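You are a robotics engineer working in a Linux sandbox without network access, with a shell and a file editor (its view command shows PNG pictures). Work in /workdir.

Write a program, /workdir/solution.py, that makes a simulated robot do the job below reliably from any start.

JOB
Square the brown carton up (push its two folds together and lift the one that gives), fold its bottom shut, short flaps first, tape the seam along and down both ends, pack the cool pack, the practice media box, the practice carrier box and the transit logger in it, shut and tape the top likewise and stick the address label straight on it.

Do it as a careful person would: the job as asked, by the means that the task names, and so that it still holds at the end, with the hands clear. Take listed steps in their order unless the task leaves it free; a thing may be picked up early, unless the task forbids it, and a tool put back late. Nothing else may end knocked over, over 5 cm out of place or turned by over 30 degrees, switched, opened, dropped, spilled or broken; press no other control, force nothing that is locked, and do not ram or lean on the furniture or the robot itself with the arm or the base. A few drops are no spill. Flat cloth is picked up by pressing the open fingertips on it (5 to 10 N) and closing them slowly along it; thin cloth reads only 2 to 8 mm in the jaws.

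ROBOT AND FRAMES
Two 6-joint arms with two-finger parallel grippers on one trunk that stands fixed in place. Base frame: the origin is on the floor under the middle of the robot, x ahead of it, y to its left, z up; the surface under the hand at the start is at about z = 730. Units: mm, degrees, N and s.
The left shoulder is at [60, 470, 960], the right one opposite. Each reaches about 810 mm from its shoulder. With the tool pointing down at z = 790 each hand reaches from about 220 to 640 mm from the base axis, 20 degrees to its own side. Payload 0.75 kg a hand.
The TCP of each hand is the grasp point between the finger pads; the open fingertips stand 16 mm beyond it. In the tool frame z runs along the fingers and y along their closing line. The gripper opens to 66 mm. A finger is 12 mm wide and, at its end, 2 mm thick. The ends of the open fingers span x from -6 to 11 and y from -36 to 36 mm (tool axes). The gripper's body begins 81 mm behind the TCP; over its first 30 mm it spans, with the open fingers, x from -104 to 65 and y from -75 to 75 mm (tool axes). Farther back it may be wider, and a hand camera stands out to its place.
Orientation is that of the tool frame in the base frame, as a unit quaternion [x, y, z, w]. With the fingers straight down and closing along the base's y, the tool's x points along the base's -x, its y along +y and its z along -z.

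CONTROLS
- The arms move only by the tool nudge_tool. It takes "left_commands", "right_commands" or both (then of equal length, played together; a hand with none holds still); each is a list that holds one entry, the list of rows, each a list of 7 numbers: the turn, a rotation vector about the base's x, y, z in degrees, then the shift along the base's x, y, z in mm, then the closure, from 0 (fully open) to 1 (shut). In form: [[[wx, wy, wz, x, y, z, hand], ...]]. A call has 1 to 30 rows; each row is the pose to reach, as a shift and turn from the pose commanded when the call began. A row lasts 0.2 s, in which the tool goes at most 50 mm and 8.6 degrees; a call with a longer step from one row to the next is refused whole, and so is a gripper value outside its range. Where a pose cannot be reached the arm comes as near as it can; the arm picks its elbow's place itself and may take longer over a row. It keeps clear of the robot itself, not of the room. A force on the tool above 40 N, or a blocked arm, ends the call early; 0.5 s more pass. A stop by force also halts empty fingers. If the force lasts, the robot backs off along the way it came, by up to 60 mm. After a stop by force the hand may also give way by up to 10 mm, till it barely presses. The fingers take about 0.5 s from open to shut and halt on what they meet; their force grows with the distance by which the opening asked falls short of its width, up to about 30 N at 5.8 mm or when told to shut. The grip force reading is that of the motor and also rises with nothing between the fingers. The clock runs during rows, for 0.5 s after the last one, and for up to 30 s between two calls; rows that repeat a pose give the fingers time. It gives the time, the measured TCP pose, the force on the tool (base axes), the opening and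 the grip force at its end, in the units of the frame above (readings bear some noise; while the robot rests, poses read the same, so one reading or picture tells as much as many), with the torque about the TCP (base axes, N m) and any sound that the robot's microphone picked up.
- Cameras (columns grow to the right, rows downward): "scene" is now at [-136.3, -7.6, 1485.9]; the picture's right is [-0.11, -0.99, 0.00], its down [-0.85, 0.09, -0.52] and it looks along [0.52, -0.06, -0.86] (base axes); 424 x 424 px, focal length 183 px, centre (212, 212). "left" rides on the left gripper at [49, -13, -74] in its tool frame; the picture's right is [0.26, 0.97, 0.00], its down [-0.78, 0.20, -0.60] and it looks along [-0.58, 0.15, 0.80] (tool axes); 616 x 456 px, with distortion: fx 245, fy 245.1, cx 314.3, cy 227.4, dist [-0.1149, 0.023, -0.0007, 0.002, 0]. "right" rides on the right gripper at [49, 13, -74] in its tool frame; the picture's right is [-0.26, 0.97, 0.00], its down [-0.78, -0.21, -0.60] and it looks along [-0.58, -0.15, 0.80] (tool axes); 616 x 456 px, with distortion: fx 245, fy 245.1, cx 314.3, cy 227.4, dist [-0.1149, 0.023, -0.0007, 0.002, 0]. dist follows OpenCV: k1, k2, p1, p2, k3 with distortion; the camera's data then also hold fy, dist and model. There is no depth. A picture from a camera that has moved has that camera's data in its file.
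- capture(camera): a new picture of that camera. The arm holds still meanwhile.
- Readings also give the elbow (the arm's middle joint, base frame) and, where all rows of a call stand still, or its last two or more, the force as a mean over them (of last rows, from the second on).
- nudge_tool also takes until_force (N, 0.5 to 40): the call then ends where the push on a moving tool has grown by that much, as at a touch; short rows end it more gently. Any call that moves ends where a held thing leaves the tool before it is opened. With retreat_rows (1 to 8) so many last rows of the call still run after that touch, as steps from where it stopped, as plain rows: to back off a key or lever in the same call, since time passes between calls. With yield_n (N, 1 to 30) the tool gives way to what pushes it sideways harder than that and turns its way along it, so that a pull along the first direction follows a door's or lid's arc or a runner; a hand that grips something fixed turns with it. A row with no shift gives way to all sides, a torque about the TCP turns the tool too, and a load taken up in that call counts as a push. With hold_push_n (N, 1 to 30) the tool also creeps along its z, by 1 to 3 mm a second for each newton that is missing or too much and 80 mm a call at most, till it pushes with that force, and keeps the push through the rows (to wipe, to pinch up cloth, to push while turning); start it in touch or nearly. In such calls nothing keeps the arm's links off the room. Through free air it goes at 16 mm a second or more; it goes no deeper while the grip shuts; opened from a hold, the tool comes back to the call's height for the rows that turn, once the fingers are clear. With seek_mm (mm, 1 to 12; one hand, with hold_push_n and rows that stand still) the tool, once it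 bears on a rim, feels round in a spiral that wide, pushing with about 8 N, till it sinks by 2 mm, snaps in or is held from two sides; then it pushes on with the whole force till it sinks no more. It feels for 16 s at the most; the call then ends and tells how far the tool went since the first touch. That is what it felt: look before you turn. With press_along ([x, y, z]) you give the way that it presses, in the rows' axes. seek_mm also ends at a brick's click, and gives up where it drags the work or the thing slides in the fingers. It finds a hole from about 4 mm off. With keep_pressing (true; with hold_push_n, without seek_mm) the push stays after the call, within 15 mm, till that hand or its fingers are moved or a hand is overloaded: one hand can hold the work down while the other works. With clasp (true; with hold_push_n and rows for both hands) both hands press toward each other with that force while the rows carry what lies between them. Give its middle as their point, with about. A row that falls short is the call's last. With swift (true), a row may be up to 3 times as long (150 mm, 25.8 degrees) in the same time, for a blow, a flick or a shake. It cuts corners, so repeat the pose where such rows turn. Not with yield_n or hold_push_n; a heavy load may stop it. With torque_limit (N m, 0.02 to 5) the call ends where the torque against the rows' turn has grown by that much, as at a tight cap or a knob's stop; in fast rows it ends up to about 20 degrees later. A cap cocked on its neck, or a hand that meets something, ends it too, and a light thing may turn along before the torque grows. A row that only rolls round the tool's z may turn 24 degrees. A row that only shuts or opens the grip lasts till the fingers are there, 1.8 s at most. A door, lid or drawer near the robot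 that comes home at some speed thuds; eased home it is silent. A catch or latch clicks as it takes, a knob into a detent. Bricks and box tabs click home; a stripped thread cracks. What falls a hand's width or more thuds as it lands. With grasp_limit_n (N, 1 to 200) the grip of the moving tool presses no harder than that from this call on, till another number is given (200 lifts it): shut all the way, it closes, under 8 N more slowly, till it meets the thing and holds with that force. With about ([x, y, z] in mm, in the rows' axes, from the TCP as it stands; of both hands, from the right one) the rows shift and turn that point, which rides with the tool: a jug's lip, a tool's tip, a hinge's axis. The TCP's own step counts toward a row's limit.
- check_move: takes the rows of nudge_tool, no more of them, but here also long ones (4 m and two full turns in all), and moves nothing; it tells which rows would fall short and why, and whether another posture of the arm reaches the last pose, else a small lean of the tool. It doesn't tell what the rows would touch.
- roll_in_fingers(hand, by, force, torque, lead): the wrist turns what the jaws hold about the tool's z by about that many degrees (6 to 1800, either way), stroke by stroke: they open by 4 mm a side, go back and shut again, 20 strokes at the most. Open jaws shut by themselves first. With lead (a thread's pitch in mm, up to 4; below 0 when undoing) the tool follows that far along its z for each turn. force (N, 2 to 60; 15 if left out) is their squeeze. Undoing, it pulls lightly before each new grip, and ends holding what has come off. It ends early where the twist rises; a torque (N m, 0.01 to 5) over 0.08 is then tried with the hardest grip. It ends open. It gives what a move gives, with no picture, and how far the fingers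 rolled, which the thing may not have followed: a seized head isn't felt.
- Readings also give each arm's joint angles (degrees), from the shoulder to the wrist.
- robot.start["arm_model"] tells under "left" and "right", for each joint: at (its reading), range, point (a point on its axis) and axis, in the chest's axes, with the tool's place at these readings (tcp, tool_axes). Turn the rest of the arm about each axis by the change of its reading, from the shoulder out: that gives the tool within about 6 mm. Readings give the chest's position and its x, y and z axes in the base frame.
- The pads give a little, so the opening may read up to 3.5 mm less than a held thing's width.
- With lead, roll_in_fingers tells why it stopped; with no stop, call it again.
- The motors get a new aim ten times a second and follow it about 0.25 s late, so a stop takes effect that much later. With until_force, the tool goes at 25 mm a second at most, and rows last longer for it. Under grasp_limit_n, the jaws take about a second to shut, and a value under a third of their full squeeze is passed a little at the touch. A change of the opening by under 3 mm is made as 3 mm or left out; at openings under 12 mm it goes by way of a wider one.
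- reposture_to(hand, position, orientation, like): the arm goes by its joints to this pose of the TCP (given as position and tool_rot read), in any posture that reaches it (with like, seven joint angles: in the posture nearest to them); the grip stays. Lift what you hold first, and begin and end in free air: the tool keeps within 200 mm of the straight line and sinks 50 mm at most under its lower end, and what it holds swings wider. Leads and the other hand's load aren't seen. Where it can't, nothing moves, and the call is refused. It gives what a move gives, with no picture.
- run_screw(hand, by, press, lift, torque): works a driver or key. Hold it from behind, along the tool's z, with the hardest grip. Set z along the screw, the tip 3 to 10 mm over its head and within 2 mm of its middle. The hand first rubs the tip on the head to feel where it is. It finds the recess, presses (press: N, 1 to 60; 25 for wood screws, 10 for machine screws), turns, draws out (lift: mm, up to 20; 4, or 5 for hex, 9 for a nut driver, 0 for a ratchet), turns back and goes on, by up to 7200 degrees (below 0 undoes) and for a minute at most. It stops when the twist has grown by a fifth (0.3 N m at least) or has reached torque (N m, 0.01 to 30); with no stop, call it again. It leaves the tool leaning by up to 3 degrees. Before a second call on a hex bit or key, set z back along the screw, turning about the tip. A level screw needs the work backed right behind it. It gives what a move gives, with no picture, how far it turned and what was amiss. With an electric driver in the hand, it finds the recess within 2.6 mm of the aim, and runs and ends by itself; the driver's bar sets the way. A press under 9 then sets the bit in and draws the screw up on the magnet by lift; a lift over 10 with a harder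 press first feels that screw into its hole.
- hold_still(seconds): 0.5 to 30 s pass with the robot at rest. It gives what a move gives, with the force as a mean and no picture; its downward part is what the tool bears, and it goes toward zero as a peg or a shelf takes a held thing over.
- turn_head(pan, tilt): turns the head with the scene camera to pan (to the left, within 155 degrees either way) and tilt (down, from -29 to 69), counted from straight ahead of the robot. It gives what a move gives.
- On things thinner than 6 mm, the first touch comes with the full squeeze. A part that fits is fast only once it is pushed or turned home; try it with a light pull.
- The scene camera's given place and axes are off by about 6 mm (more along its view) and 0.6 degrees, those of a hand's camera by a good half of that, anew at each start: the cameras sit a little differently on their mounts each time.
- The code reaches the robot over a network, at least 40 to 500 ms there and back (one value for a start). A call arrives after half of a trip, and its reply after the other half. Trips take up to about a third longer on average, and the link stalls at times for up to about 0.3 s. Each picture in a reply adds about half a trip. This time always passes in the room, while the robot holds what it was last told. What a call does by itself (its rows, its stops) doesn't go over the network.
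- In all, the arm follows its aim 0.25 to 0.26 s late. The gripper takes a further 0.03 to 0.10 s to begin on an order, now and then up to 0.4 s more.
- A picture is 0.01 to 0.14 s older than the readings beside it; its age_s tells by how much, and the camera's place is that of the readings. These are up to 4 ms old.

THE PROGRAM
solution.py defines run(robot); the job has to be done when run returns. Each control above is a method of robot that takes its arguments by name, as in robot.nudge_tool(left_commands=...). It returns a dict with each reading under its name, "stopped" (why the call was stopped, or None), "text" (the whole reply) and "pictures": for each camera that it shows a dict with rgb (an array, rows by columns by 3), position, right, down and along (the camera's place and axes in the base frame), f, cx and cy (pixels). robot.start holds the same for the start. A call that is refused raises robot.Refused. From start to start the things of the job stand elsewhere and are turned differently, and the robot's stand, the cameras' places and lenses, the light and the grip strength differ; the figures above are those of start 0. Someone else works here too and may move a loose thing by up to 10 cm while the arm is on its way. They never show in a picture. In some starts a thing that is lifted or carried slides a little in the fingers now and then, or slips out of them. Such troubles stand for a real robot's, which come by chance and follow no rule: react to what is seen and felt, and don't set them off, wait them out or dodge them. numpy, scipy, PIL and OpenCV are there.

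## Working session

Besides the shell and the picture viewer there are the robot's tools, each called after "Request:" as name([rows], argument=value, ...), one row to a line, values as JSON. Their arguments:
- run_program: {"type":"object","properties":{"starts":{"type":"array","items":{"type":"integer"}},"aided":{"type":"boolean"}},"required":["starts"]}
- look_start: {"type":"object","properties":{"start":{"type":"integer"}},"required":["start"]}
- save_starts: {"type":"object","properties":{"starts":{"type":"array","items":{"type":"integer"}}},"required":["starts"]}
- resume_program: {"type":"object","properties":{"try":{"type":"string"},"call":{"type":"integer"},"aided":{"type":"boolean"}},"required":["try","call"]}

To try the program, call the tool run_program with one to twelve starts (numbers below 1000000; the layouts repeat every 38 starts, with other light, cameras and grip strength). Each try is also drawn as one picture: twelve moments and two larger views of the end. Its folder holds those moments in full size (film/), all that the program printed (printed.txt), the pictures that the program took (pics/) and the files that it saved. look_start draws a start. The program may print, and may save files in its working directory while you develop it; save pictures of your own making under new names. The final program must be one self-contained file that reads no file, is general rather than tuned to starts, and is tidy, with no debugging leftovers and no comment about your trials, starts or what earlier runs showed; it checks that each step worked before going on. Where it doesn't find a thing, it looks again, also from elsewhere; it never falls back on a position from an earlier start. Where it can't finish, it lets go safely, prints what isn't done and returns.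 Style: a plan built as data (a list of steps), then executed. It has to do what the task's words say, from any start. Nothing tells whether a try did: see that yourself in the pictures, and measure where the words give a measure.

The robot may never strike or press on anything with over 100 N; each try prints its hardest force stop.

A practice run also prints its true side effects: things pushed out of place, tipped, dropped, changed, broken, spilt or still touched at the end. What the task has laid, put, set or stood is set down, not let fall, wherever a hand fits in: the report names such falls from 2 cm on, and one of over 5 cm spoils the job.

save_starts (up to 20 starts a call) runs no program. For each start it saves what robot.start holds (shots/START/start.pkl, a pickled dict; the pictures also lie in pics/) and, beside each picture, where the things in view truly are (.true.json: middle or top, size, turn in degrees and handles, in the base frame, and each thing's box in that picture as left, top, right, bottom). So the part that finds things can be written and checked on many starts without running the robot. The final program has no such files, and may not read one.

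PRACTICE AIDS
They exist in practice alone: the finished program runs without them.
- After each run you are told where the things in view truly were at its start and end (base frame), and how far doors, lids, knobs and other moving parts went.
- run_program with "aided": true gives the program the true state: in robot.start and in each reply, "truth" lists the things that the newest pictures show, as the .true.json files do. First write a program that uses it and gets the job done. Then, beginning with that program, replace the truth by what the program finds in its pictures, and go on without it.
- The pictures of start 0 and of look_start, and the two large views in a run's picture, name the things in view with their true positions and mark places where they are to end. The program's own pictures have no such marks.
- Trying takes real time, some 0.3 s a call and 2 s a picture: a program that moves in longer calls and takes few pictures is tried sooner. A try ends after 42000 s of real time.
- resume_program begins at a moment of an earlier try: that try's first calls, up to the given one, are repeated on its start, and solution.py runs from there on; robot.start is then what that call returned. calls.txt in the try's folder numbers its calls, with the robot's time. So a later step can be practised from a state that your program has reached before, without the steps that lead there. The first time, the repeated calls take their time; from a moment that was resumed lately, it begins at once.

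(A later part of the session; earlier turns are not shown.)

Request:
run_program(starts=[0,1,2,4,5,6,8,9,10,12], aided=true)

```text
start 0: the program ran to its end; ended at 1084 s after 767 calls; force stops 0; side effects: none; picture: runs/102_start0/film.png
truly, at the start (base frame, mm): cool pack middle [496.0, 266.0, 742.0], turned -81.0 degrees; brown carton inside top [454.0, 56.0, 808.0], turned -122.0 degrees; practice media box middle [362.0, 320.0, 749.0], turned 135.0 degrees; practice carrier box middle [357.0, 445.0, 743.0], turned -161.0 degrees; transit logger middle [515.0, 377.0, 739.0], turned 26.0 degrees; address label middle [343.0, -519.0, 806.0], turned -62.0 degrees; brown carton left bottom flap middle [439.0, 107.0, 738.0], turned to 0.0 degrees (shut 90.0, open 0.0); brown carton back bottom flap middle [337.0, -47.0, 741.0], turned to 0.0 degrees (shut 90.0, open 0.0); brown carton front bottom flap middle [417.0, 79.0, 732.0], turned to 0.0 degrees (shut 90.0, open 0.0); brown carton back wall middle [412.0, -95.0, 741.0], turned to 178.0 degrees (shut 90.0, open 0.0); brown carton left wall middle [511.0, 61.0, 738.0], turned to 2.0 degrees (shut 90.0, open 0.0); brown carton back top flap middle [487.0, -142.0, 741.0], turned to 0.0 degrees (shut 90.0, open 0.0); brown carton left top flap middle [583.0, 16.0, 738.0], turned to 0.0 degrees (shut 90.0, open 0.0); brown carton front top flap middle [567.0, -16.0, 732.0], turned to 0.0 degrees (shut 90.0, open 0.0)
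truly, at the end (base frame, mm): brown carton middle [481.0, -96.0, 782.0], turned -72.0 degrees; address label middle [399.0, -124.0, 835.0], turned 18.0 degrees; brown carton right top flap middle [430.0, -190.0, 829.0], turned to 90.0 degrees (shut 90.0, open 0.0); brown carton right wall middle [442.0, -226.0, 782.0], turned to 89.6 degrees (shut 90.0, open 0.0); brown carton left wall middle [375.0, -13.0, 782.0], turned to 89.6 degrees (shut 90.0, open 0.0); brown carton left top flap middle [386.0, -49.0, 829.0], turned to 90.0 degrees (shut 90.0, open 0.0); blue tape gun middle [499.0, -340.0, 759.0], turned 6.0 degrees; brown carton back top flap middle [372.0, -132.0, 833.0], turned to 90.3 degrees (shut 90.0, open 0.0); brown carton front top flap middle [445.0, -108.0, 833.0], turned to 90.3 degrees (shut 90.0, open 0.0); brown carton back wall middle [335.0, -143.0, 782.0], turned to 90.4 degrees (shut 90.0, open 0.0); label feeder middle [366.0, -507.0, 767.0], turned -62.0 degrees; carton leaflet middle [777.0, 63.0, 863.0], turned -96.0 degrees
truly, parts that move: brown carton left bottom flap turns from 90 (shut) to 0 (open) degrees: 0 at the start, 0 to 108.6 on the way, 89.7 at the end; brown carton back bottom flap turns from 90 (shut) to 0 (open) degrees: 0 at the start, 0 to 90.3 on the way, 90 at the end; brown carton front bottom flap turns from 90 (shut) to 0 (open) degrees: 0 at the start, 0 to 90.3 on the way, 90 at the end; brown carton back wall turns from 90 (shut) to 0 (open) degrees: 178 at the start, 45 to 178 on the way, 90.4 at the end; brown carton left wall turns from 90 (shut) to 0 (open) degrees: 2 at the start, 2 to 135 on the way, 89.6 at the end; brown carton back top flap turns from 90 (shut) to 0 (open) degrees: 0 at the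 start, -32.1 to 90.3 on the way, 90.3 at the end; brown carton left top flap turns from 90 (shut) to 0 (open) degrees: 0 at the start, 0 to 109.2 on the way, 90 at the end; brown carton front top flap turns from 90 (shut) to 0 (open) degrees: 0 at the start, -43.2 to 90.3 on the way, 90.3 at the end
smooth the label down: the carton does not stand as it should
looking again: the carton does not stand as it should
smooth the label down: the carton does not stand as it should
looking again: the carton does not stand as it should
GAVE UP at 19

start 1: the program ran to its end; ended at 1525 s after 1024 calls; force stops 0; side effects: none; picture: runs/102_start1/film.png
truly, at the start (base frame, mm): brown carton middle [344.0, 5.0, 732.0], turned -74.0 degrees; cool pack middle [331.0, 243.0, 742.0], turned 36.0 degrees; brown carton inside top [301.0, -8.0, 808.0], turned -74.0 degrees; practice media box middle [375.0, 427.0, 749.0], turned 167.0 degrees; practice carrier box middle [465.0, 217.0, 743.0], turned 173.0 degrees; transit logger middle [586.0, 330.0, 739.0], turned -126.0 degrees; address label middle [384.0, -530.0, 806.0], turned -83.0 degrees; brown carton front bottom flap middle [259.0, -20.0, 732.0], turned to 0.0 degrees (shut 90.0, open 0.0); brown carton left bottom flap middle [253.0, 15.0, 738.0], turned to 0.0 degrees (shut 90.0, open 0.0); brown carton back bottom flap middle [301.0, -164.0, 741.0], turned to 0.0 degrees (shut 90.0, open 0.0); brown carton left wall middle [334.0, 39.0, 738.0], turned to 2.0 degrees (shut 90.0, open 0.0); brown carton back wall middle [386.0, -139.0, 741.0], turned to 178.0 degrees (shut 90.0, open 0.0); brown carton front top flap middle [429.0, 30.0, 732.0], turned to 0.0 degrees (shut 90.0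, open 0.0); brown carton left top flap middle [416.0, 63.0, 738.0], turned to 0.0 degrees (shut 90.0, open 0.0); brown carton back top flap middle [472.0, -114.0, 741.0], turned to 0.0 degrees (shut 90.0, open 0.0); blue tape gun middle [426.0, -329.0, 759.0], turned 20.0 degrees
truly, at the end (base frame, mm): brown carton middle [491.0, -85.0, 782.0], turned -70.0 degrees; practice media box middle [434.0, -163.0, 756.0], turned -71.0 degrees; practice carrier box middle [407.0, -67.0, 774.0], turned 110.0 degrees; transit logger middle [434.0, -158.0, 784.0], turned 109.0 degrees; address label middle [384.0, -530.0, 806.0], turned -83.0 degrees; blue tape gun middle [467.0, -317.0, 759.0], turned 19.0 degrees; brown carton left wall middle [381.0, -6.0, 782.0], turned to 89.9 degrees (shut 90.0, open 0.0); brown carton left top flap middle [394.0, -42.0, 831.0], turned to 87.1 degrees (shut 90.0, open 0.0); brown carton right top flap middle [445.0, -181.0, 831.0], turned to 87.1 degrees (shut 90.0, open 0.0); brown carton right wall middle [457.0, -216.0, 782.0], turned to 89.9 degrees (shut 90.0, open 0.0); brown carton front top flap middle [463.0, -95.0, 856.0], turned to 52.3 degrees (shut 90.0, open 0.0); brown carton back top flap middle [375.0, -127.0, 857.0], turned to 52.1 degrees (shut 90.0, open 0.0); brown carton back wall middle [347.0, -138.0, 782.0], turned to 90.1 degrees (shut 90.0, open 0.0); label feeder middle [410.0, -527.0, 767.0], turned -83.0 degrees; carton leaflet middle [761.0, -153.0, 863.0], turned -76.0 degrees
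truly, parts that move: brown carton front bottom flap turns from 90 (shut) to 0 (open) degrees: 0 at the start, 0 to 90.3 on the way, 90 at the end; brown carton left bottom flap turns from 90 (shut) to 0 (open) degrees: 0 at the start, 0 to 108.7 on the way, 89.7 at the end; brown carton back bottom flap turns from 90 (shut) to 0 (open) degrees: 0 at the start, 0 to 90.3 on the way, 90 at the end; brown carton left wall turns from 90 (shut) to 0 (open) degrees: 2 at the start, 2 to 135 on the way, 89.9 at the end; brown carton back wall turns from 90 (shut) to 0 (open) degrees: 178 at the start, 45 to 178 on the way, 90.1 at the end; brown carton front top flap turns from 90 (shut) to 0 (open) degrees: 0 at the start, -42.3 to 90.3 on the way, 52.3 at the end; brown carton left top flap turns from 90 (shut) to 0 (open) degrees: 0 at the start, 0 to 108.9 on the way, 87.1 at the end; brown carton back top flap turns from 90 (shut) to 0 (open) degrees: 0 at the start, -32.7 to 90.3 on the way, 52.1 at the end
tape the bottom: things keep moving
tape the bottom: things keep moving
tape the top: the carton does not stand as it should
tape the top: the carton does not stand as it should
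tape the top: no tape comes off the gun
GAVE UP at 17

start 2: the program ran to its end; ended at 1230 s after 845 calls; force stops 1, the hardest at 40 N; side effects: none; picture: runs/102_start2/film.png
truly, at the start (base frame, mm): brown carton middle [466.0, -104.0, 732.0], turned -77.0 degrees; cool pack middle [318.0, 231.0, 742.0], turned -24.0 degrees; brown carton inside top [422.0, -114.0, 808.0], turned -77.0 degrees; practice media box middle [299.0, 386.0, 749.0], turned -38.0 degrees; practice carrier box middle [470.0, 138.0, 743.0], turned -60.0 degrees; transit logger middle [577.0, 158.0, 739.0], turned -137.0 degrees; address label middle [409.0, -614.0, 806.0], turned -103.0 degrees; brown carton back bottom flap middle [413.0, -270.0, 741.0], turned to 0.0 degrees (shut 90.0, open 0.0); brown carton front bottom flap middle [379.0, -124.0, 732.0], turned to 0.0 degrees (shut 90.0, open 0.0); brown carton left bottom flap middle [375.0, -89.0, 738.0], turned to 0.0 degrees (shut 90.0, open 0.0); brown carton back wall middle [500.0, -250.0, 741.0], turned to 178.0 degrees (shut 90.0, open 0.0); brown carton left wall middle [458.0, -70.0, 738.0], turned to 2.0 degrees (shut 90.0, open 0.0); brown carton back top flap middle [586.0, -230.0, 741.0], turned to 0.0 degrees (shut 90.0, open 0.0); blue tape gun middle [446.0, -441.0, 759.0], turned -7.0 degrees; brown carton front top flap middle [552.0, -84.0, 732.0], turned to 0.0 degrees (shut 90.0, open 0.0); brown carton left top flap middle [541.0, -51.0, 738.0], turned to 0.0 degrees (shut 90.0, open 0.0)
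truly, at the end (base frame, mm): brown carton middle [483.0, -98.0, 782.0], turned -74.0 degrees; address label middle [402.0, -127.0, 835.0], turned 17.0 degrees; brown carton left wall middle [378.0, -15.0, 782.0], turned to 88.5 degrees (shut 90.0, open 0.0); brown carton right wall middle [441.0, -229.0, 782.0], turned to 88.5 degrees (shut 90.0, open 0.0); brown carton right top flap middle [430.0, -193.0, 829.0], turned to 89.9 degrees (shut 90.0, open 0.0); brown carton left top flap middle [390.0, -51.0, 829.0], turned to 89.9 degrees (shut 90.0, open 0.0); blue tape gun middle [452.0, -446.0, 759.0], turned -5.0 degrees; brown carton back top flap middle [373.0, -135.0, 833.0], turned to 90.2 degrees (shut 90.0, open 0.0); brown carton front top flap middle [446.0, -109.0, 833.0], turned to 90.3 degrees (shut 90.0, open 0.0); brown carton back wall middle [337.0, -145.0, 782.0], turned to 91.5 degrees (shut 90.0, open 0.0); label feeder middle [434.0, -620.0, 767.0], turned -103.0 degrees; carton leaflet middle [772.0, -73.0, 863.0], turned -87.0 degrees
truly, parts that move: brown carton back bottom flap turns from 90 (shut) to 0 (open) degrees: 0 at the start, 0 to 90.3 on the way, 90 at the end; brown carton front bottom flap turns from 90 (shut) to 0 (open) degrees: 0 at the start, 0 to 90.3 on the way, 90 at the end; brown carton left bottom flap turns from 90 (shut) to 0 (open) degrees: 0 at the start, 0 to 108.8 on the way, 89.7 at the end; brown carton back wall turns from 90 (shut) to 0 (open) degrees: 178 at the start, 45 to 178 on the way, 91.5 at the end; brown carton left wall turns from 90 (shut) to 0 (open) degrees: 2 at the start, 2 to 135 on the way, 88.5 at the end; brown carton back top flap turns from 90 (shut) to 0 (open) degrees: 0 at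 the start, -30.9 to 90.3 on the way, 90.2 at the end; brown carton front top flap turns from 90 (shut) to 0 (open) degrees: 0 at the start, -43.8 to 90.3 on the way, 90.3 at the end; brown carton left top flap turns from 90 (shut) to 0 (open) degrees: 0 at the start, 0 to 109.6 on the way, 89.9 at the end
open the flat carton: neither fold gave
tape the bottom: stopped in row 1 (right hand): the force on the tool passed its limit at 40 N
smooth the label down: the carton does not stand as it should
looking again: the carton does not stand as it should
smooth the label down: the carton does not stand as it should
looking again: the carton does not stand as it should
GAVE UP at 19

start 4: the program ran to its end; ended at 1130 s after 782 calls; force stops 0; side effects: none; picture: runs/102_start4/film.png
truly, at the start (base frame, mm): brown carton middle [361.0, -67.0, 732.0], turned -65.0 degrees; cool pack middle [531.0, 209.0, 742.0], turned 166.0 degrees; brown carton inside top [320.0, -85.0, 808.0], turned -65.0 degrees; practice media box middle [310.0, 238.0, 749.0], turned -97.0 degrees; practice carrier box middle [313.0, 119.0, 743.0], turned -5.0 degrees; transit logger middle [442.0, 319.0, 739.0], turned 2.0 degrees; address label middle [398.0, -625.0, 806.0], turned -56.0 degrees; brown carton back wall middle [423.0, -203.0, 741.0], turned to 178.0 degrees (shut 90.0, open 0.0); brown carton back bottom flap middle [343.0, -240.0, 741.0], turned to 0.0 degrees (shut 90.0, open 0.0); brown carton back top flap middle [504.0, -166.0, 741.0], turned to 0.0 degrees (shut 90.0, open 0.0); brown carton front bottom flap middle [280.0, -104.0, 732.0], turned to 0.0 degrees (shut 90.0, open 0.0); brown carton left wall middle [346.0, -35.0, 738.0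], turned to 2.0 degrees (shut 90.0, open 0.0); brown carton left top flap middle [423.0, 1.0, 738.0], turned to 0.0 degrees (shut 90.0, open 0.0); brown carton left bottom flap middle [269.0, -70.0, 738.0], turned to 0.0 degrees (shut 90.0, open 0.0); brown carton front top flap middle [442.0, -30.0, 732.0], turned to 0.0 degrees (shut 90.0, open 0.0); blue tape gun middle [455.0, -434.0, 759.0], turned 0.0 degrees
truly, at the end (base frame, mm): brown carton middle [479.0, -83.0, 782.0], turned -72.0 degrees; address label middle [397.0, -120.0, 835.0], turned 17.0 degrees; brown carton left wall middle [372.0, -3.0, 782.0], turned to 87.5 degrees (shut 90.0, open 0.0); brown carton right wall middle [440.0, -216.0, 782.0], turned to 87.5 degrees (shut 90.0, open 0.0); brown carton right top flap middle [427.0, -180.0, 829.0], turned to 89.9 degrees (shut 90.0, open 0.0); brown carton left top flap middle [385.0, -39.0, 829.0], turned to 89.9 degrees (shut 90.0, open 0.0); blue tape gun middle [463.0, -441.0, 759.0], turned -1.0 degrees; brown carton back top flap middle [371.0, -124.0, 833.0], turned to 90.2 degrees (shut 90.0, open 0.0); brown carton front top flap middle [442.0, -95.0, 833.0], turned to 90.2 degrees (shut 90.0, open 0.0); brown carton back wall middle [334.0, -136.0, 782.0], turned to 92.5 degrees (shut 90.0, open 0.0); carton leaflet middle [736.0, -174.0, 863.0], turned -89.0 degrees; label feeder middle [420.0, -611.0, 767.0], turned -56.0 degrees
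truly, parts that move: brown carton back wall turns from 90 (shut) to 0 (open) degrees: 178 at the start, 45 to 178 on the way, 92.5 at the end; brown carton back bottom flap turns from 90 (shut) to 0 (open) degrees: 0 at the start, 0 to 90.3 on the way, 90 at the end; brown carton back top flap turns from 90 (shut) to 0 (open) degrees: 0 at the start, -29.5 to 90.3 on the way, 90.2 at the end; brown carton front bottom flap turns from 90 (shut) to 0 (open) degrees: 0 at the start, 0 to 90.3 on the way, 90 at the end; brown carton left wall turns from 90 (shut) to 0 (open) degrees: 2 at the start, 2 to 135 on the way, 87.5 at the end; brown carton left top flap turns from 90 (shut) to 0 (open) degrees: 0 at the start, 0 to 110.2 on the way, 89.9 at the end; brown carton left bottom flap turns from 90 (shut) to 0 (open) degrees: 0 at the start, 0 to 108.9 on the way, 89.7 at the end; brown carton front top flap turns from 90 (shut) to 0 (open) degrees: 0 at the start, -40.9 to 90.3 on the way, 90.2 at the end
smooth the label down: the carton does not stand as it should
looking again: the carton does not stand as it should
smooth the label down: the carton does not stand as it should
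looking again: the carton does not stand as it should
GAVE UP at 19

start 5: the program ran to its end; ended at 1340 s after 738 calls; force stops 0; side effects: none; picture: runs/102_start5/film.png
truly, at the start (base frame, mm): brown carton middle [395.0, 20.0, 732.0], turned -128.0 degrees; cool pack middle [336.0, 263.0, 742.0], turned 77.0 degrees; brown carton inside top [360.0, 47.0, 808.0], turned -128.0 degrees; practice media box middle [299.0, 378.0, 749.0], turned -179.0 degrees; practice carrier box middle [446.0, 400.0, 743.0], turned 143.0 degrees; transit logger middle [549.0, 200.0, 739.0], turned 53.0 degrees; address label middle [340.0, -515.0, 806.0], turned -71.0 degrees; brown carton back wall middle [304.0, -99.0, 741.0], turned to 178.0 degrees (shut 90.0, open 0.0); brown carton left wall middle [417.0, 47.0, 738.0], turned to 2.0 degrees (shut 90.0, open 0.0); brown carton back top flap middle [374.0, -153.0, 741.0], turned to 0.0 degrees (shut 90.0, open 0.0); brown carton back bottom flap middle [233.0, -45.0, 741.0], turned to 0.0 degrees (shut 90.0, open 0.0); brown carton front top flap middle [466.0, -35.0, 732.0], turned to 0.0 degrees (shut 90.0, open 0.0); brown carton front bottom flap middle [325.0, 74.0, 732.0], turned to 0.0 degrees (shut 90.0, open 0.0); brown carton left top flap middle [484.0, -4.0, 738.0], turned to 0.0 degrees (shut 90.0, open 0.0); brown carton left bottom flap middle [349.0, 99.0, 738.0], turned to 0.0 degrees (shut 90.0, open 0.0); blue tape gun middle [441.0, -334.0, 759.0], turned 3.0 degrees
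truly, at the end (base frame, mm): brown carton middle [479.0, -90.0, 782.0], turned -73.0 degrees; address label middle [397.0, -108.0, 835.0], turned 19.0 degrees; blue tape gun middle [448.0, -334.0, 759.0], turned 4.0 degrees; brown carton left wall middle [374.0, -7.0, 782.0], turned to 88.7 degrees (shut 90.0, open 0.0); brown carton right top flap middle [427.0, -185.0, 829.0], turned to 89.9 degrees (shut 90.0, open 0.0); brown carton left top flap middle [386.0, -43.0, 829.0], turned to 89.9 degrees (shut 90.0, open 0.0); brown carton right wall middle [439.0, -221.0, 782.0], turned to 88.7 degrees (shut 90.0, open 0.0); brown carton back top flap middle [370.0, -127.0, 833.0], turned to 90.2 degrees (shut 90.0, open 0.0); brown carton front top flap middle [443.0, -101.0, 833.0], turned to 90.3 degrees (shut 90.0, open 0.0); brown carton back wall middle [333.0, -138.0, 782.0], turned to 91.3 degrees (shut 90.0, open 0.0); label feeder middle [365.0, -506.0, 767.0], turned -71.0 degrees; carton leaflet middle [730.0, 12.0, 863.0], turned -99.0 degrees
truly, parts that move: brown carton back wall turns from 90 (shut) to 0 (open) degrees: 178 at the start, 45 to 178 on the way, 91.3 at the end; brown carton left wall turns from 90 (shut) to 0 (open) degrees: 2 at the start, 2 to 135 on the way, 88.7 at the end; brown carton back top flap turns from 90 (shut) to 0 (open) degrees: 0 at the start, -30.8 to 90.3 on the way, 90.2 at the end; brown carton back bottom flap turns from 90 (shut) to 0 (open) degrees: 0 at the start, -0.3 to 90.3 on the way, 90 at the end; brown carton front top flap turns from 90 (shut) to 0 (open) degrees: 0 at the start, -41.3 to 90.3 on the way, 90.3 at the end; brown carton front bottom flap turns from 90 (shut) to 0 (open) degrees: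 0 at the start, 0 to 90.3 on the way, 90 at the end; brown carton left top flap turns from 90 (shut) to 0 (open) degrees: 0 at the start, 0 to 110.7 on the way, 89.9 at the end; brown carton left bottom flap turns from 90 (shut) to 0 (open) degrees: 0 at the start, 0 to 108.4 on the way, 89.7 at the end
smooth the label down: the carton does not stand as it should
looking again: the carton does not stand as it should
smooth the label down: the carton does not stand as it should
looking again: the carton does not stand as it should
GAVE UP at 19

start 6: the program ran to its end; ended at 1073 s after 777 calls; force stops 0; side effects: none; picture: runs/102_start6/film.png
truly, at the start (base frame, mm): brown carton middle [354.0, -45.0, 732.0], turned -70.0 degrees; cool pack middle [340.0, 164.0, 742.0], turned -5.0 degrees; brown carton inside top [312.0, -60.0, 808.0], turned -70.0 degrees; practice media box middle [370.0, 318.0, 749.0], turned -1.0 degrees; practice carrier box middle [467.0, 161.0, 743.0], turned -95.0 degrees; transit logger middle [532.0, 330.0, 739.0], turned 173.0 degrees; address label middle [289.0, -543.0, 806.0], turned -96.0 degrees; brown carton left wall middle [342.0, -12.0, 738.0], turned to 2.0 degrees (shut 90.0, open 0.0); brown carton left top flap middle [422.0, 17.0, 738.0], turned to 0.0 degrees (shut 90.0, open 0.0); brown carton left bottom flap middle [262.0, -41.0, 738.0], turned to 0.0 degrees (shut 90.0, open 0.0); brown carton front bottom flap middle [270.0, -75.0, 732.0], turned to 0.0 degrees (shut 90.0, open 0.0); brown carton front top flap middle [437.0, -15.0, 732.0], turned to 0.0 degrees (shut 90.0, open 0.0); brown carton back bottom flap middle [322.0, -216.0, 741.0], turned to 0.0 degrees (shut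 90.0, open 0.0); brown carton back wall middle [405.0, -186.0, 741.0], turned to 178.0 degrees (shut 90.0, open 0.0); brown carton back top flap middle [489.0, -155.0, 741.0], turned to 0.0 degrees (shut 90.0, open 0.0); blue tape gun middle [440.0, -366.0, 759.0], turned 8.0 degrees
truly, at the end (base frame, mm): brown carton middle [486.0, -96.0, 782.0], turned -73.0 degrees; address label middle [404.0, -121.0, 835.0], turned 15.0 degrees; brown carton left wall middle [380.0, -11.0, 782.0], turned to 89.9 degrees (shut 90.0, open 0.0); brown carton left top flap middle [391.0, -48.0, 829.0], turned to 89.9 degrees (shut 90.0, open 0.0); brown carton right top flap middle [434.0, -189.0, 829.0], turned to 89.9 degrees (shut 90.0, open 0.0); brown carton right wall middle [445.0, -225.0, 782.0], turned to 89.9 degrees (shut 90.0, open 0.0); blue tape gun middle [447.0, -368.0, 759.0], turned 8.0 degrees; brown carton front top flap middle [450.0, -107.0, 833.0], turned to 90.3 degrees (shut 90.0, open 0.0); brown carton back top flap middle [376.0, -130.0, 833.0], turned to 90.2 degrees (shut 90.0, open 0.0); brown carton back wall middle [339.0, -141.0, 782.0], turned to 90.1 degrees (shut 90.0, open 0.0); label feeder middle [314.0, -546.0, 767.0], turned -96.0 degrees; carton leaflet middle [766.0, -24.0, 863.0], turned -82.0 degrees
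truly, parts that move: brown carton left wall turns from 90 (shut) to 0 (open) degrees: 2 at the start, 2 to 135 on the way, 89.9 at the end; brown carton left top flap turns from 90 (shut) to 0 (open) degrees: 0 at the start, 0 to 109 on the way, 89.9 at the end; brown carton left bottom flap turns from 90 (shut) to 0 (open) degrees: 0 at the start, 0 to 108.3 on the way, 89.7 at the end; brown carton front bottom flap turns from 90 (shut) to 0 (open) degrees: 0 at the start, 0 to 90.3 on the way, 90 at the end; brown carton front top flap turns from 90 (shut) to 0 (open) degrees: 0 at the start, -42.8 to 90.3 on the way, 90.3 at the end; brown carton back bottom flap turns from 90 (shut) to 0 (open) degrees: 0 at the start, 0 to 90.3 on the way, 90 at the end; brown carton back wall turns from 90 (shut) to 0 (open) degrees: 178 at the start, 45 to 178 on the way, 90.1 at the end; brown carton back top flap turns from 90 (shut) to 0 (open) degrees: 0 at the start, -30.7 to 90.3 on the way, 90.2 at the end
smooth the label down: the carton does not stand as it should
looking again: the carton does not stand as it should
smooth the label down: the carton does not stand as it should
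looking again: the carton does not stand as it should
GAVE UP at 19

start 8: the program ran to its end; ended at 331 s after 272 calls; force stops 0; side effects: none; picture: runs/102_start8/film.png
truly, at the start (base frame, mm): brown carton middle [291.0, 33.0, 732.0], turned -81.0 degrees; cool pack middle [427.0, 391.0, 742.0], turned 11.0 degrees; brown carton inside top [247.0, 26.0, 808.0], turned -81.0 degrees; practice media box middle [261.0, 434.0, 749.0], turned 133.0 degrees; practice carrier box middle [345.0, 239.0, 743.0], turned 42.0 degrees; transit logger middle [484.0, 134.0, 739.0], turned -47.0 degrees; address label middle [268.0, -507.0, 806.0], turned -110.0 degrees; brown carton back wall middle [315.0, -115.0, 741.0], turned to 178.0 degrees (shut 90.0, open 0.0); brown carton back top flap middle [403.0, -101.0, 741.0], turned to 0.0 degrees (shut 90.0, open 0.0); brown carton front top flap middle [379.0, 47.0, 732.0], turned to 0.0 degrees (shut 90.0, open 0.0); brown carton left wall middle [286.0, 67.0, 738.0], turned to 2.0 degrees (shut 90.0, open 0.0); brown carton left top flap middle [369.0, 81.0, 738.0], turned to 0.0 degrees (shut 90.0, open 0.0); brown carton back bottom flap middle [228.0, -129.0, 741.0], turned to 0.0 degrees (shut 90.0, open 0.0); brown carton front bottom flap middle [204.0, 18.0, 732.0], turned to 0.0 degrees (shut 90.0, open 0.0); brown carton left bottom flap middle [202.0, 54.0, 738.0], turned to 0.0 degrees (shut 90.0, open 0.0); blue tape gun middle [436.0, -337.0, 759.0], turned 1.0 degrees
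truly, at the end (base frame, mm): cool pack middle [427.0, 391.0, 742.0], turned 11.0 degrees; brown carton inside top [247.0, 26.0, 808.0], turned -81.0 degrees; practice media box middle [261.0, 434.0, 749.0], turned 133.0 degrees; practice carrier box middle [345.0, 239.0, 743.0], turned 42.0 degrees; transit logger middle [484.0, 134.0, 739.0], turned -47.0 degrees; address label middle [268.0, -507.0, 806.0], turned -110.0 degrees; label feeder middle [292.0, -516.0, 767.0], turned -110.0 degrees; blue tape gun middle [436.0, -337.0, 759.0], turned 1.0 degrees; brown carton left top flap middle [369.0, 81.0, 738.0], turned to 0.0 degrees (shut 90.0, open 0.0); brown carton left wall middle [286.0, 67.0, 738.0], turned to 2.0 degrees (shut 90.0, open 0.0); brown carton right wall middle [321.0, -150.0, 734.0], turned to 2.0 degrees (shut 90.0, open 0.0); brown carton front top flap middle [379.0, 47.0, 732.0], turned to 0.0 degrees (shut 90.0, open 0.0); brown carton right bottom flap middle [237.0, -163.0, 734.0], turned to -0.0 degrees (shut 90.0, open 0.0); brown carton right top flap middle [405.0, -136.0, 734.0], turned to -0.0 degrees (shut 90.0, open 0.0); brown carton left bottom flap middle [202.0, 54.0, 738.0], turned to 0.0 degrees (shut 90.0, open 0.0); brown carton back wall middle [315.0, -115.0, 741.0], turned to 178.0 degrees (shut 90.0, open 0.0)
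truly, parts that move: brown carton back wall turns from 90 (shut) to 0 (open) degrees: 178 at the start, 178 to 178 on the way, 178 at the end; brown carton back top flap turns from 90 (shut) to 0 (open) degrees: 0 at the start, 0 to 0 on the way, 0 at the end; brown carton front top flap turns from 90 (shut) to 0 (open) degrees: 0 at the start, 0 to 0 on the way, 0 at the end; brown carton left wall turns from 90 (shut) to 0 (open) degrees: 2 at the start, 2 to 2 on the way, 2 at the end; brown carton left top flap turns from 90 (shut) to 0 (open) degrees: 0 at the start, 0 to 0 on the way, 0 at the end; brown carton back bottom flap turns from 90 (shut) to 0 (open) degrees: 0 at the start, 0 to 0 on the way, 0 at the end; brown carton front bottom flap turns from 90 (shut) to 0 (open) degrees: 0 at the start, 0 to 0 on the way, 0 at the end; brown carton left bottom flap turns from 90 (shut) to 0 (open) degrees: 0 at the start, 0 to 0 on the way, 0 at the end
open the flat carton: things keep moving
open the flat carton: things keep moving
open the flat carton: things keep moving
open the flat carton: things keep moving
open the flat carton: things keep moving
GAVE UP at 1

start 9: the program ran to its end; ended at 1283 s after 776 calls; force stops 1, the hardest at 40 N; side effects: none; picture: runs/102_start9/film.png
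truly, at the start (base frame, mm): brown carton middle [435.0, -31.0, 732.0], turned -120.0 degrees; cool pack middle [320.0, 210.0, 742.0], turned -83.0 degrees; brown carton inside top [396.0, -8.0, 808.0], turned -120.0 degrees; practice media box middle [487.0, 405.0, 749.0], turned -81.0 degrees; practice carrier box middle [431.0, 213.0, 743.0], turned -57.0 degrees; transit logger middle [633.0, 275.0, 739.0], turned -65.0 degrees; address label middle [419.0, -577.0, 806.0], turned -114.0 degrees; brown carton back bottom flap middle [283.0, -116.0, 741.0], turned to 0.0 degrees (shut 90.0, open 0.0); brown carton back wall middle [360.0, -160.0, 741.0], turned to 178.0 degrees (shut 90.0, open 0.0); brown carton back top flap middle [437.0, -205.0, 741.0], turned to 0.0 degrees (shut 90.0, open 0.0); brown carton front bottom flap middle [358.0, 14.0, 732.0], turned to 0.0 degrees (shut 90.0, open 0.0); brown carton left bottom flap middle [379.0, 42.0, 738.0], turned to 0.0 degrees (shut 90.0, open 0.0); brown carton left wall middle [453.0, 0.0, 738.0], turned to 2.0 degrees (shut 90.0, open 0.0); brown carton front top flap middle [512.0, -75.0, 732.0], turned to 0.0 degrees (shut 90.0, open 0.0); brown carton left top flap middle [526.0, -43.0, 738.0], turned to 0.0 degrees (shut 90.0, open 0.0); blue tape gun middle [473.0, -366.0, 759.0], turned 24.0 degrees
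truly, at the end (base frame, mm): brown carton middle [329.0, -146.0, 856.0], turned -75.0 degrees; cool pack middle [489.0, 259.0, 742.0], turned 0.0 degrees; brown carton inside top [403.0, -127.0, 901.0], turned -75.0 degrees; practice media box middle [487.0, 405.0, 749.0], turned -81.0 degrees; practice carrier box middle [342.0, 381.0, 743.0], turned 0.0 degrees; transit logger middle [633.0, 275.0, 739.0], turned -65.0 degrees; address label middle [419.0, -577.0, 806.0], turned -114.0 degrees; brown carton left wall middle [375.0, -19.0, 856.0], turned to 89.3 degrees (shut 90.0, open 0.0); brown carton right wall middle [431.0, -236.0, 856.0], turned to 89.3 degrees (shut 90.0, open 0.0); brown carton left bottom flap middle [384.0, -56.0, 903.0], turned to 90.0 degrees (shut 90.0, open 0.0); brown carton right bottom flap middle [422.0, -199.0, 903.0], turned to 90.0 degrees (shut 90.0, open 0.0); brown carton front bottom flap middle [366.0, -136.0, 907.0], turned to 90.2 degrees (shut 90.0, open 0.0); brown carton left top flap middle [375.0, -19.0, 772.0], turned to 0.0 degrees (shut 90.0, open 0.0); brown carton back bottom flap middle [441.0, -118.0, 907.0], turned to 90.3 degrees (shut 90.0, open 0.0); brown carton right top flap middle [431.0, -236.0, 772.0], turned to -0.0 degrees (shut 90.0, open 0.0); blue tape gun middle [506.0, -364.0, 759.0], turned 23.0 degrees
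truly, parts that move: brown carton back bottom flap turns from 90 (shut) to 0 (open) degrees: 0 at the start, 0 to 90.3 on the way, 90.3 at the end; brown carton back wall turns from 90 (shut) to 0 (open) degrees: 178 at the start, 45 to 178 on the way, 90.7 at the end; brown carton back top flap turns from 90 (shut) to 0 (open) degrees: 0 at the start, -0.6 to 6.2 on the way, 2 at the end; brown carton front bottom flap turns from 90 (shut) to 0 (open) degrees: 0 at the start, 0 to 90.3 on the way, 90.2 at the end; brown carton left bottom flap turns from 90 (shut) to 0 (open) degrees: 0 at the start, 0 to 108.3 on the way, 90 at the end; brown carton left wall turns from 90 (shut) to 0 (open) degrees: 2 at the start, 2 to 135 on the way, 89.3 at the end; brown carton front top flap turns from 90 (shut) to 0 (open) degrees: 0 at the start, -2.5 to 2.8 on the way, 0.4 at the end; brown carton left top flap turns from 90 (shut) to 0 (open) degrees: 0 at the start, 0 to 0 on the way, 0 at the end
open the flat carton: stopped in row 5 (left hand): the held thing left the tool
tape the bottom: the tape has gaps
tape the bottom: no tape comes off the gun
tape the bottom: no tape comes off the gun
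GAVE UP at 7

start 10: the program ran to its end; ended at 1109 s after 737 calls; force stops 0; side effects: none; picture: runs/102_start10/film.png
truly, at the start (base frame, mm): cool pack middle [311.0, 220.0, 742.0], turned 93.0 degrees; brown carton inside top [373.0, -15.0, 808.0], turned -112.0 degrees; practice media box middle [305.0, 429.0, 749.0], turned -127.0 degrees; practice carrier box middle [411.0, 191.0, 743.0], turned -45.0 degrees; transit logger middle [585.0, 273.0, 739.0], turned -162.0 degrees; address label middle [311.0, -577.0, 806.0], turned -87.0 degrees; brown carton back wall middle [358.0, -171.0, 741.0], turned to 178.0 degrees (shut 90.0, open 0.0); brown carton back bottom flap middle [275.0, -137.0, 741.0], turned to 0.0 degrees (shut 90.0, open 0.0); brown carton back top flap middle [440.0, -204.0, 741.0], turned to 0.0 degrees (shut 90.0, open 0.0); brown carton front bottom flap middle [332.0, 2.0, 732.0], turned to 0.0 degrees (shut 90.0, open 0.0); brown carton left wall middle [427.0, 1.0, 738.0], turned to 2.0 degrees (shut 90.0, open 0.0); brown carton left bottom flap middle [348.0, 33.0, 738.0], turned to 0.0 degrees (shut 90.0, open 0.0); brown carton front top flap middle [496.0, -65.0, 732.0], turned to 0.0 degrees (shut 90.0, open 0.0); brown carton left top flap middle [506.0, -31.0, 738.0], turned to 0.0 degrees (shut 90.0, open 0.0); blue tape gun middle [450.0, -370.0, 759.0], turned 2.0 degrees
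truly, at the end (base frame, mm): brown carton middle [483.0, -94.0, 782.0], turned -73.0 degrees; address label middle [400.0, -120.0, 835.0], turned 19.0 degrees; brown carton right wall middle [441.0, -224.0, 782.0], turned to 89.0 degrees (shut 90.0, open 0.0); brown carton right top flap middle [430.0, -188.0, 829.0], turned to 90.0 degrees (shut 90.0, open 0.0); brown carton left wall middle [377.0, -10.0, 782.0], turned to 89.0 degrees (shut 90.0, open 0.0); brown carton left top flap middle [389.0, -46.0, 829.0], turned to 90.0 degrees (shut 90.0, open 0.0); blue tape gun middle [462.0, -370.0, 759.0], turned 2.0 degrees; brown carton back top flap middle [373.0, -129.0, 833.0], turned to 90.2 degrees (shut 90.0, open 0.0); brown carton front top flap middle [446.0, -105.0, 833.0], turned to 90.3 degrees (shut 90.0, open 0.0); brown carton back wall middle [336.0, -140.0, 782.0], turned to 91.0 degrees (shut 90.0, open 0.0); carton leaflet middle [749.0, -193.0, 863.0], turned -90.0 degrees; label feeder middle [336.0, -576.0, 767.0], turned -87.0 degrees
truly, parts that move: brown carton back wall turns from 90 (shut) to 0 (open) degrees: 178 at the start, 45 to 178 on the way, 91 at the end; brown carton back bottom flap turns from 90 (shut) to 0 (open) degrees: 0 at the start, 0 to 90.3 on the way, 90 at the end; brown carton back top flap turns from 90 (shut) to 0 (open) degrees: 0 at the start, -30.4 to 90.3 on the way, 90.2 at the end; brown carton front bottom flap turns from 90 (shut) to 0 (open) degrees: 0 at the start, 0 to 90.3 on the way, 90 at the end; brown carton left wall turns from 90 (shut) to 0 (open) degrees: 2 at the start, 2 to 135 on the way, 89 at the end; brown carton left bottom flap turns from 90 (shut) to 0 (open) degrees: 0 at the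 start, 0 to 108.2 on the way, 89.7 at the end; brown carton front top flap turns from 90 (shut) to 0 (open) degrees: 0 at the start, -42.5 to 90.3 on the way, 90.3 at the end; brown carton left top flap turns from 90 (shut) to 0 (open) degrees: 0 at the start, -0.8 to 115.6 on the way, 90 at the end
smooth the label down: the carton does not stand as it should
looking again: the carton does not stand as it should
smooth the label down: the carton does not stand as it should
looking again: the carton does not stand as it should
GAVE UP at 19

start 12: the program ran to its end; ended at 1207 s after 752 calls; force stops 0; side effects: none; picture: runs/102_start12/film.png
truly, at the start (base frame, mm): brown carton middle [450.0, 0.0, 732.0], turned -79.0 degrees; cool pack middle [350.0, 183.0, 742.0], turned 159.0 degrees; brown carton inside top [407.0, -9.0, 808.0], turned -79.0 degrees; practice media box middle [310.0, 442.0, 749.0], turned 176.0 degrees; practice carrier box middle [433.0, 270.0, 743.0], turned 9.0 degrees; transit logger middle [589.0, 255.0, 739.0], turned 14.0 degrees; address label middle [348.0, -574.0, 806.0], turned -91.0 degrees; brown carton left bottom flap middle [360.0, 18.0, 738.0], turned to 0.0 degrees (shut 90.0, open 0.0); brown carton front bottom flap middle [363.0, -17.0, 732.0], turned to 0.0 degrees (shut 90.0, open 0.0); brown carton back bottom flap middle [392.0, -164.0, 741.0], turned to 0.0 degrees (shut 90.0, open 0.0); brown carton left wall middle [443.0, 34.0, 738.0], turned to 2.0 degrees (shut 90.0, open 0.0); brown carton left top flap middle [527.0, 51.0, 738.0], turned to 0.0 degrees (shut 90.0, open 0.0); brown carton back wall middle [479.0, -147.0, 741.0], turned to 178.0 degrees (shut 90.0, open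 0.0); brown carton front top flap middle [537.0, 17.0, 732.0], turned to 0.0 degrees (shut 90.0, open 0.0); brown carton back top flap middle [567.0, -130.0, 741.0], turned to 0.0 degrees (shut 90.0, open 0.0)
truly, at the end (base frame, mm): brown carton middle [478.0, -93.0, 782.0], turned -72.0 degrees; address label middle [395.0, -119.0, 835.0], turned 17.0 degrees; brown carton left wall middle [371.0, -11.0, 782.0], turned to 88.6 degrees (shut 90.0, open 0.0); brown carton left top flap middle [384.0, -47.0, 829.0], turned to 89.9 degrees (shut 90.0, open 0.0); brown carton right top flap middle [427.0, -188.0, 829.0], turned to 89.9 degrees (shut 90.0, open 0.0); brown carton right wall middle [439.0, -224.0, 782.0], turned to 88.6 degrees (shut 90.0, open 0.0); blue tape gun middle [519.0, -359.0, 759.0], turned 18.0 degrees; brown carton back top flap middle [369.0, -131.0, 833.0], turned to 90.2 degrees (shut 90.0, open 0.0); brown carton front top flap middle [442.0, -104.0, 833.0], turned to 90.2 degrees (shut 90.0, open 0.0); brown carton back wall middle [333.0, -142.0, 782.0], turned to 91.4 degrees (shut 90.0, open 0.0); label feeder middle [374.0, -575.0, 767.0], turned -91.0 degrees; carton leaflet middle [737.0, -13.0, 863.0], turned -81.0 degrees
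truly, parts that move: brown carton left bottom flap turns from 90 (shut) to 0 (open) degrees: 0 at the start, 0 to 108.7 on the way, 89.7 at the end; brown carton front bottom flap turns from 90 (shut) to 0 (open) degrees: 0 at the start, 0 to 90.3 on the way, 90 at the end; brown carton back bottom flap turns from 90 (shut) to 0 (open) degrees: 0 at the start, 0 to 90.3 on the way, 90 at the end; brown carton left wall turns from 90 (shut) to 0 (open) degrees: 2 at the start, 2 to 135 on the way, 88.6 at the end; brown carton left top flap turns from 90 (shut) to 0 (open) degrees: 0 at the start, 0 to 109.1 on the way, 89.9 at the end; brown carton back wall turns from 90 (shut) to 0 (open) degrees: 178 at the start, 45 to 178 on the way, 91.4 at the end; brown carton front top flap turns from 90 (shut) to 0 (open) degrees: 0 at the start, -39.4 to 90.3 on the way, 90.2 at the end; brown carton back top flap turns from 90 (shut) to 0 (open) degrees: 0 at the start, -30 to 90.3 on the way, 90.2 at the end
smooth the label down: the carton does not stand as it should
looking again: the carton does not stand as it should
smooth the label down: the carton does not stand as it should
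looking again: the carton does not stand as it should
GAVE UP at 19
```

View /workdir/runs/102_start0/film.png

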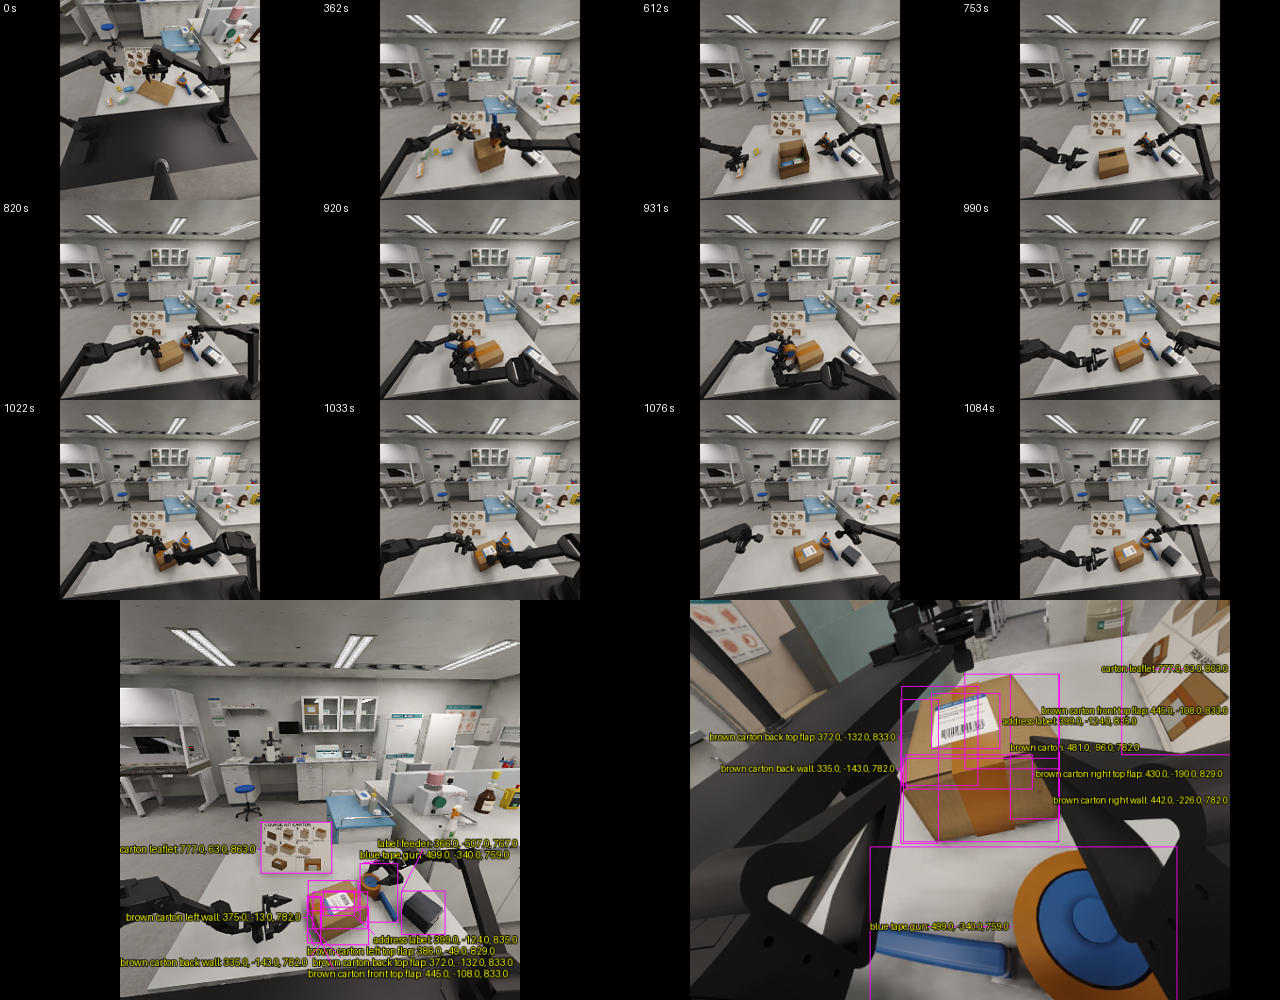

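```bash
cd /workdir && sed -n '/== 18/,$p' runs/102_start0/log.txt | cut -c1-190; for s in 2 4 5 6 10 12; do echo $s; sed -n '/== 18/,$p' runs/102_start$s/log.txt | grep -E "^  label|^   true" | tr '\n' ' '; echo; done
```

```text
== 18 stick the address label on call 701 clock 985 23:53:57
702 990 t take_label:1833 l[-3 181 55]e[-1 0 -2] r[-233 -360 88]e[1 0 0]  
  find address label [352 -518 28] T[354 -518 29 76 0]
705 993 m take_label:1834 l[-3 181 55]e[-1 0 -2] r[-231 -314 -30]e[-2 -1 -2]g31  
706 994 s take_label:1835 l[-3 181 55]e[-1 0 -2] r[-230 -313 -27]e[0 1 1]g31  
707 996 m take_label:1836 l[-3 181 55]e[-1 0 -2] r[-232 -352 -25]e[1 -1 2]g31  
709 998 s take_label:1837 l[-3 181 55]e[-1 0 -2] r[-232 -351 -27]e[1 0 0]g31  
710 1000 m take_label:1838 l[-3 181 55]e[-1 0 -2] r[-234 -354 -21]e[-1 -2 3]g0  
711 1004 m take_label:1839 l[-3 181 55]e[-1 0 -2] r[-234 -349 99]e[-1 3 1]g0  
  box [413 -119 18 52] s2 [90 90 90 90] 0.99 T[413 -117 18 52] p-90 r0 s-0 bt90 ft90 lt90 rt90
716 1010 t stick_label:1861 l[-6 109 71]e[0 -1 -1]g0 r[12 -20 119]e[0 2 0]g0  
  box [414 -115 18 52] s2 [90 90 90 90] 0.98 T[413 -117 18 52] p-90 r0 s-0 bt90 ft90 lt90 rt90
718 1011 m stick_label:1865 l[-6 109 71]e[0 -1 -1]g0 r[12 -20 96]e[0 2 1]g0  T[413 -117 18 52] p-90 r-0 s-0 bt90 ft90 lt90 rt90 held[425 -92 113 177 53]
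720 1012 s stick_label:1866 l[-6 109 71]e[0 -1 -1]g0 r[11 -22 94]e[-1 0 -1]g0  
722 1020 m stick_label:1867 l[-6 109 71]e[0 -1 -1]g0 r[-27 -47 11]e[1 -1 0]g0  T[413 -117 18 52] p-90 r0 s-0 bt90 ft90 lt90 rt90 held[404 -122 110 107 7]
  label [2.5, 9.5]
   true [0 3 2] 2.0 7.0
725 1022 m stick_label:1874 l[-7 25 28]e[-1 0 1]g0 r[-27 -47 11]e[1 -1 0]g0  T[413 -117 18 52] p-90 r0 s-0 bt90 ft90 rt90 held[404 -122 110 107 6]
727 1025 m stick_label:1875 l[-6 23 5]e[0 -2 5]g0 r[-27 -47 10]e[1 -1 -1]g0  T[412 -117 18 52] p-90 r0 s-0 bt90 ft90 rt90 held[403 -122 110 106 4]
729 1027 m stick_label:1878 l[-6 23 5]e[0 -2 5]g0 r[-28 -46 17]e[0 0 1]g16  T[412 -117 18 52] p-90 r0 s-0 bt90 ft90 rt90
731 1030 m stick_label:1879 l[-6 23 5]e[0 -2 5]g0 r[-71 -36 21]e[1 -2 1]g16  T[412 -117 18 52] p-90 r0 s-0 bt90 ft90 rt90
733 1033 m stick_label:1880 l[-7 110 70]e[-1 0 -2]g0 r[-87 -32 91]e[-1 -2 -1]g16  T[413 -117 18 52] p-90 r-0 s-0 bt90 ft90 lt90 rt90
735 1036 t stick_label:1881 l[-7 111 69]e[-1 1 -2]g0 r[-167 -317 146]e[-1 2 0]  
  label [0.5, 1.5]
   true [0 4 0] 1.0 0.0
== 19 smooth the label down call 737 clock 1037 23:55:28
738 1042 t smooth_label:1892 l[-7 111 69]e[-1 1 -2]g0 r[-8 -89 52]e[2 1 0]g44  
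  box [412 -119 18 52] s2 [90 90 90 90] 0.69 T[413 -117 18 52] p-90 r-0 s-0 bt90 ft90 lt90 rt90
!! the carton does not stand as it should
742 1044 m let_go:1945 l[-8 111 69]e[-1 0 0]g12 r[-7 -88 51]e[1 1 -1]g56  
743 1046 m let_go:1946 l[0 129 90]e[-1 1 -3]g12 r[-9 -99 82]e[0 -1 -2]g56  
744 1048 m let_go:1947 l[10 152 155]e[1 0 -2]g12 r[-17 -123 151]e[-1 -1 0]g56  
745 1054 t let_go:1951 l[95 480 147]e[0 2 -1] r[-166 -320 147]e[-1 -1 1]  
  box [412 -116 18 52] s2 [90 90 90 90] 0.89 T[413 -117 18 52] p-90 r-0 s-0 bt90 ft90 lt90 rt90
749 1061 t inspect:1387 l[1 185 56]e[1 0 -1] r[0 -184 57]e[0 1 0]  
  box [412 -116 19 52] s2 [89 89 99 89] 0.87 T[413 -117 18 52] p-90 r-0 s-0 bt90 ft90 lt90 rt90
753 1065 t smooth_label:1892 l[-5 110 72]e[1 0 1]g0 r[-11 -91 51]e[-1 -1 -1]g44  
  box [412 -118 18 52] s2 [90 90 90 90] 0.69 T[413 -117 18 52] p-90 r-0 s-0 bt90 ft90 lt90 rt90
!! the carton does not stand as it should
757 1067 m let_go:1945 l[-5 108 73]e[0 -1 1]g12 r[-11 -92 49]e[0 -1 -2]g56  
758 1069 m let_go:1946 l[2 128 93]e[-1 1 -2]g12 r[-11 -100 82]e[0 -1 0]g56  
759 1070 m let_go:1947 l[10 151 156]e[0 0 -1]g12 r[-19 -124 151]e[0 -1 -1]g56  
760 1076 t let_go:1951 l[90 476 148]e[0 0 0] r[-163 -324 147]e[0 0 1]  
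  box [412 -116 18 52] s2 [90 90 90 90] 0.89 T[413 -117 18 52] p-90 r-0 s-0 bt90 ft90 lt90 rt90
764 1083 t inspect:1387 l[0 185 56]e[0 0 -1] r[0 -184 57]e[0 1 0]  
  box [412 -115 19 52] s2 [90 89 99 87] 0.87 T[413 -117 18 52] p-90 r-0 s-0 bt90 ft90 lt90 rt90
2
  label [5.5, 6.5]    true [-2 2 2] 6.0 5.0   label [0.5, 4.5]    true [0 2 2] 1.0 6.0   label [0.5, 1.5]    true [-1 3 0] 1.0 0.0 
4
  label [5.5, 8.5]    true [-5 5 2] 5.9 5.0   label [0.5, 0.5]    true [-4 4 1] 0.9 4.0   label [0.5, 0.5]    true [-4 4 0] -0.1 0.0 
5
  label [2.5, 9.5]    true [10 1 2] 2.3 7.0   label [0.5, 2.5]    true [13 1 0] 2.3 0.0 
6
  label [0.5, 11.5]    true [2 2 3] 0.8 11.0   label [-1.5, -0.5]    true [1 2 0] -1.2 0.0 
10
  label [3.5, 7.5]    true [1 2 1] 3.7 4.0   label [3.5, 4.5]    true [1 2 0] 3.7 0.0 
12
  label [4.5, 9.5]    true [2 4 2] 5.4 5.0   label [0.5, 8.5]    true [3 4 2] 1.4 8.0   label [-0.5, -0.5]    true [3 4 0] -0.6 0.0 
```

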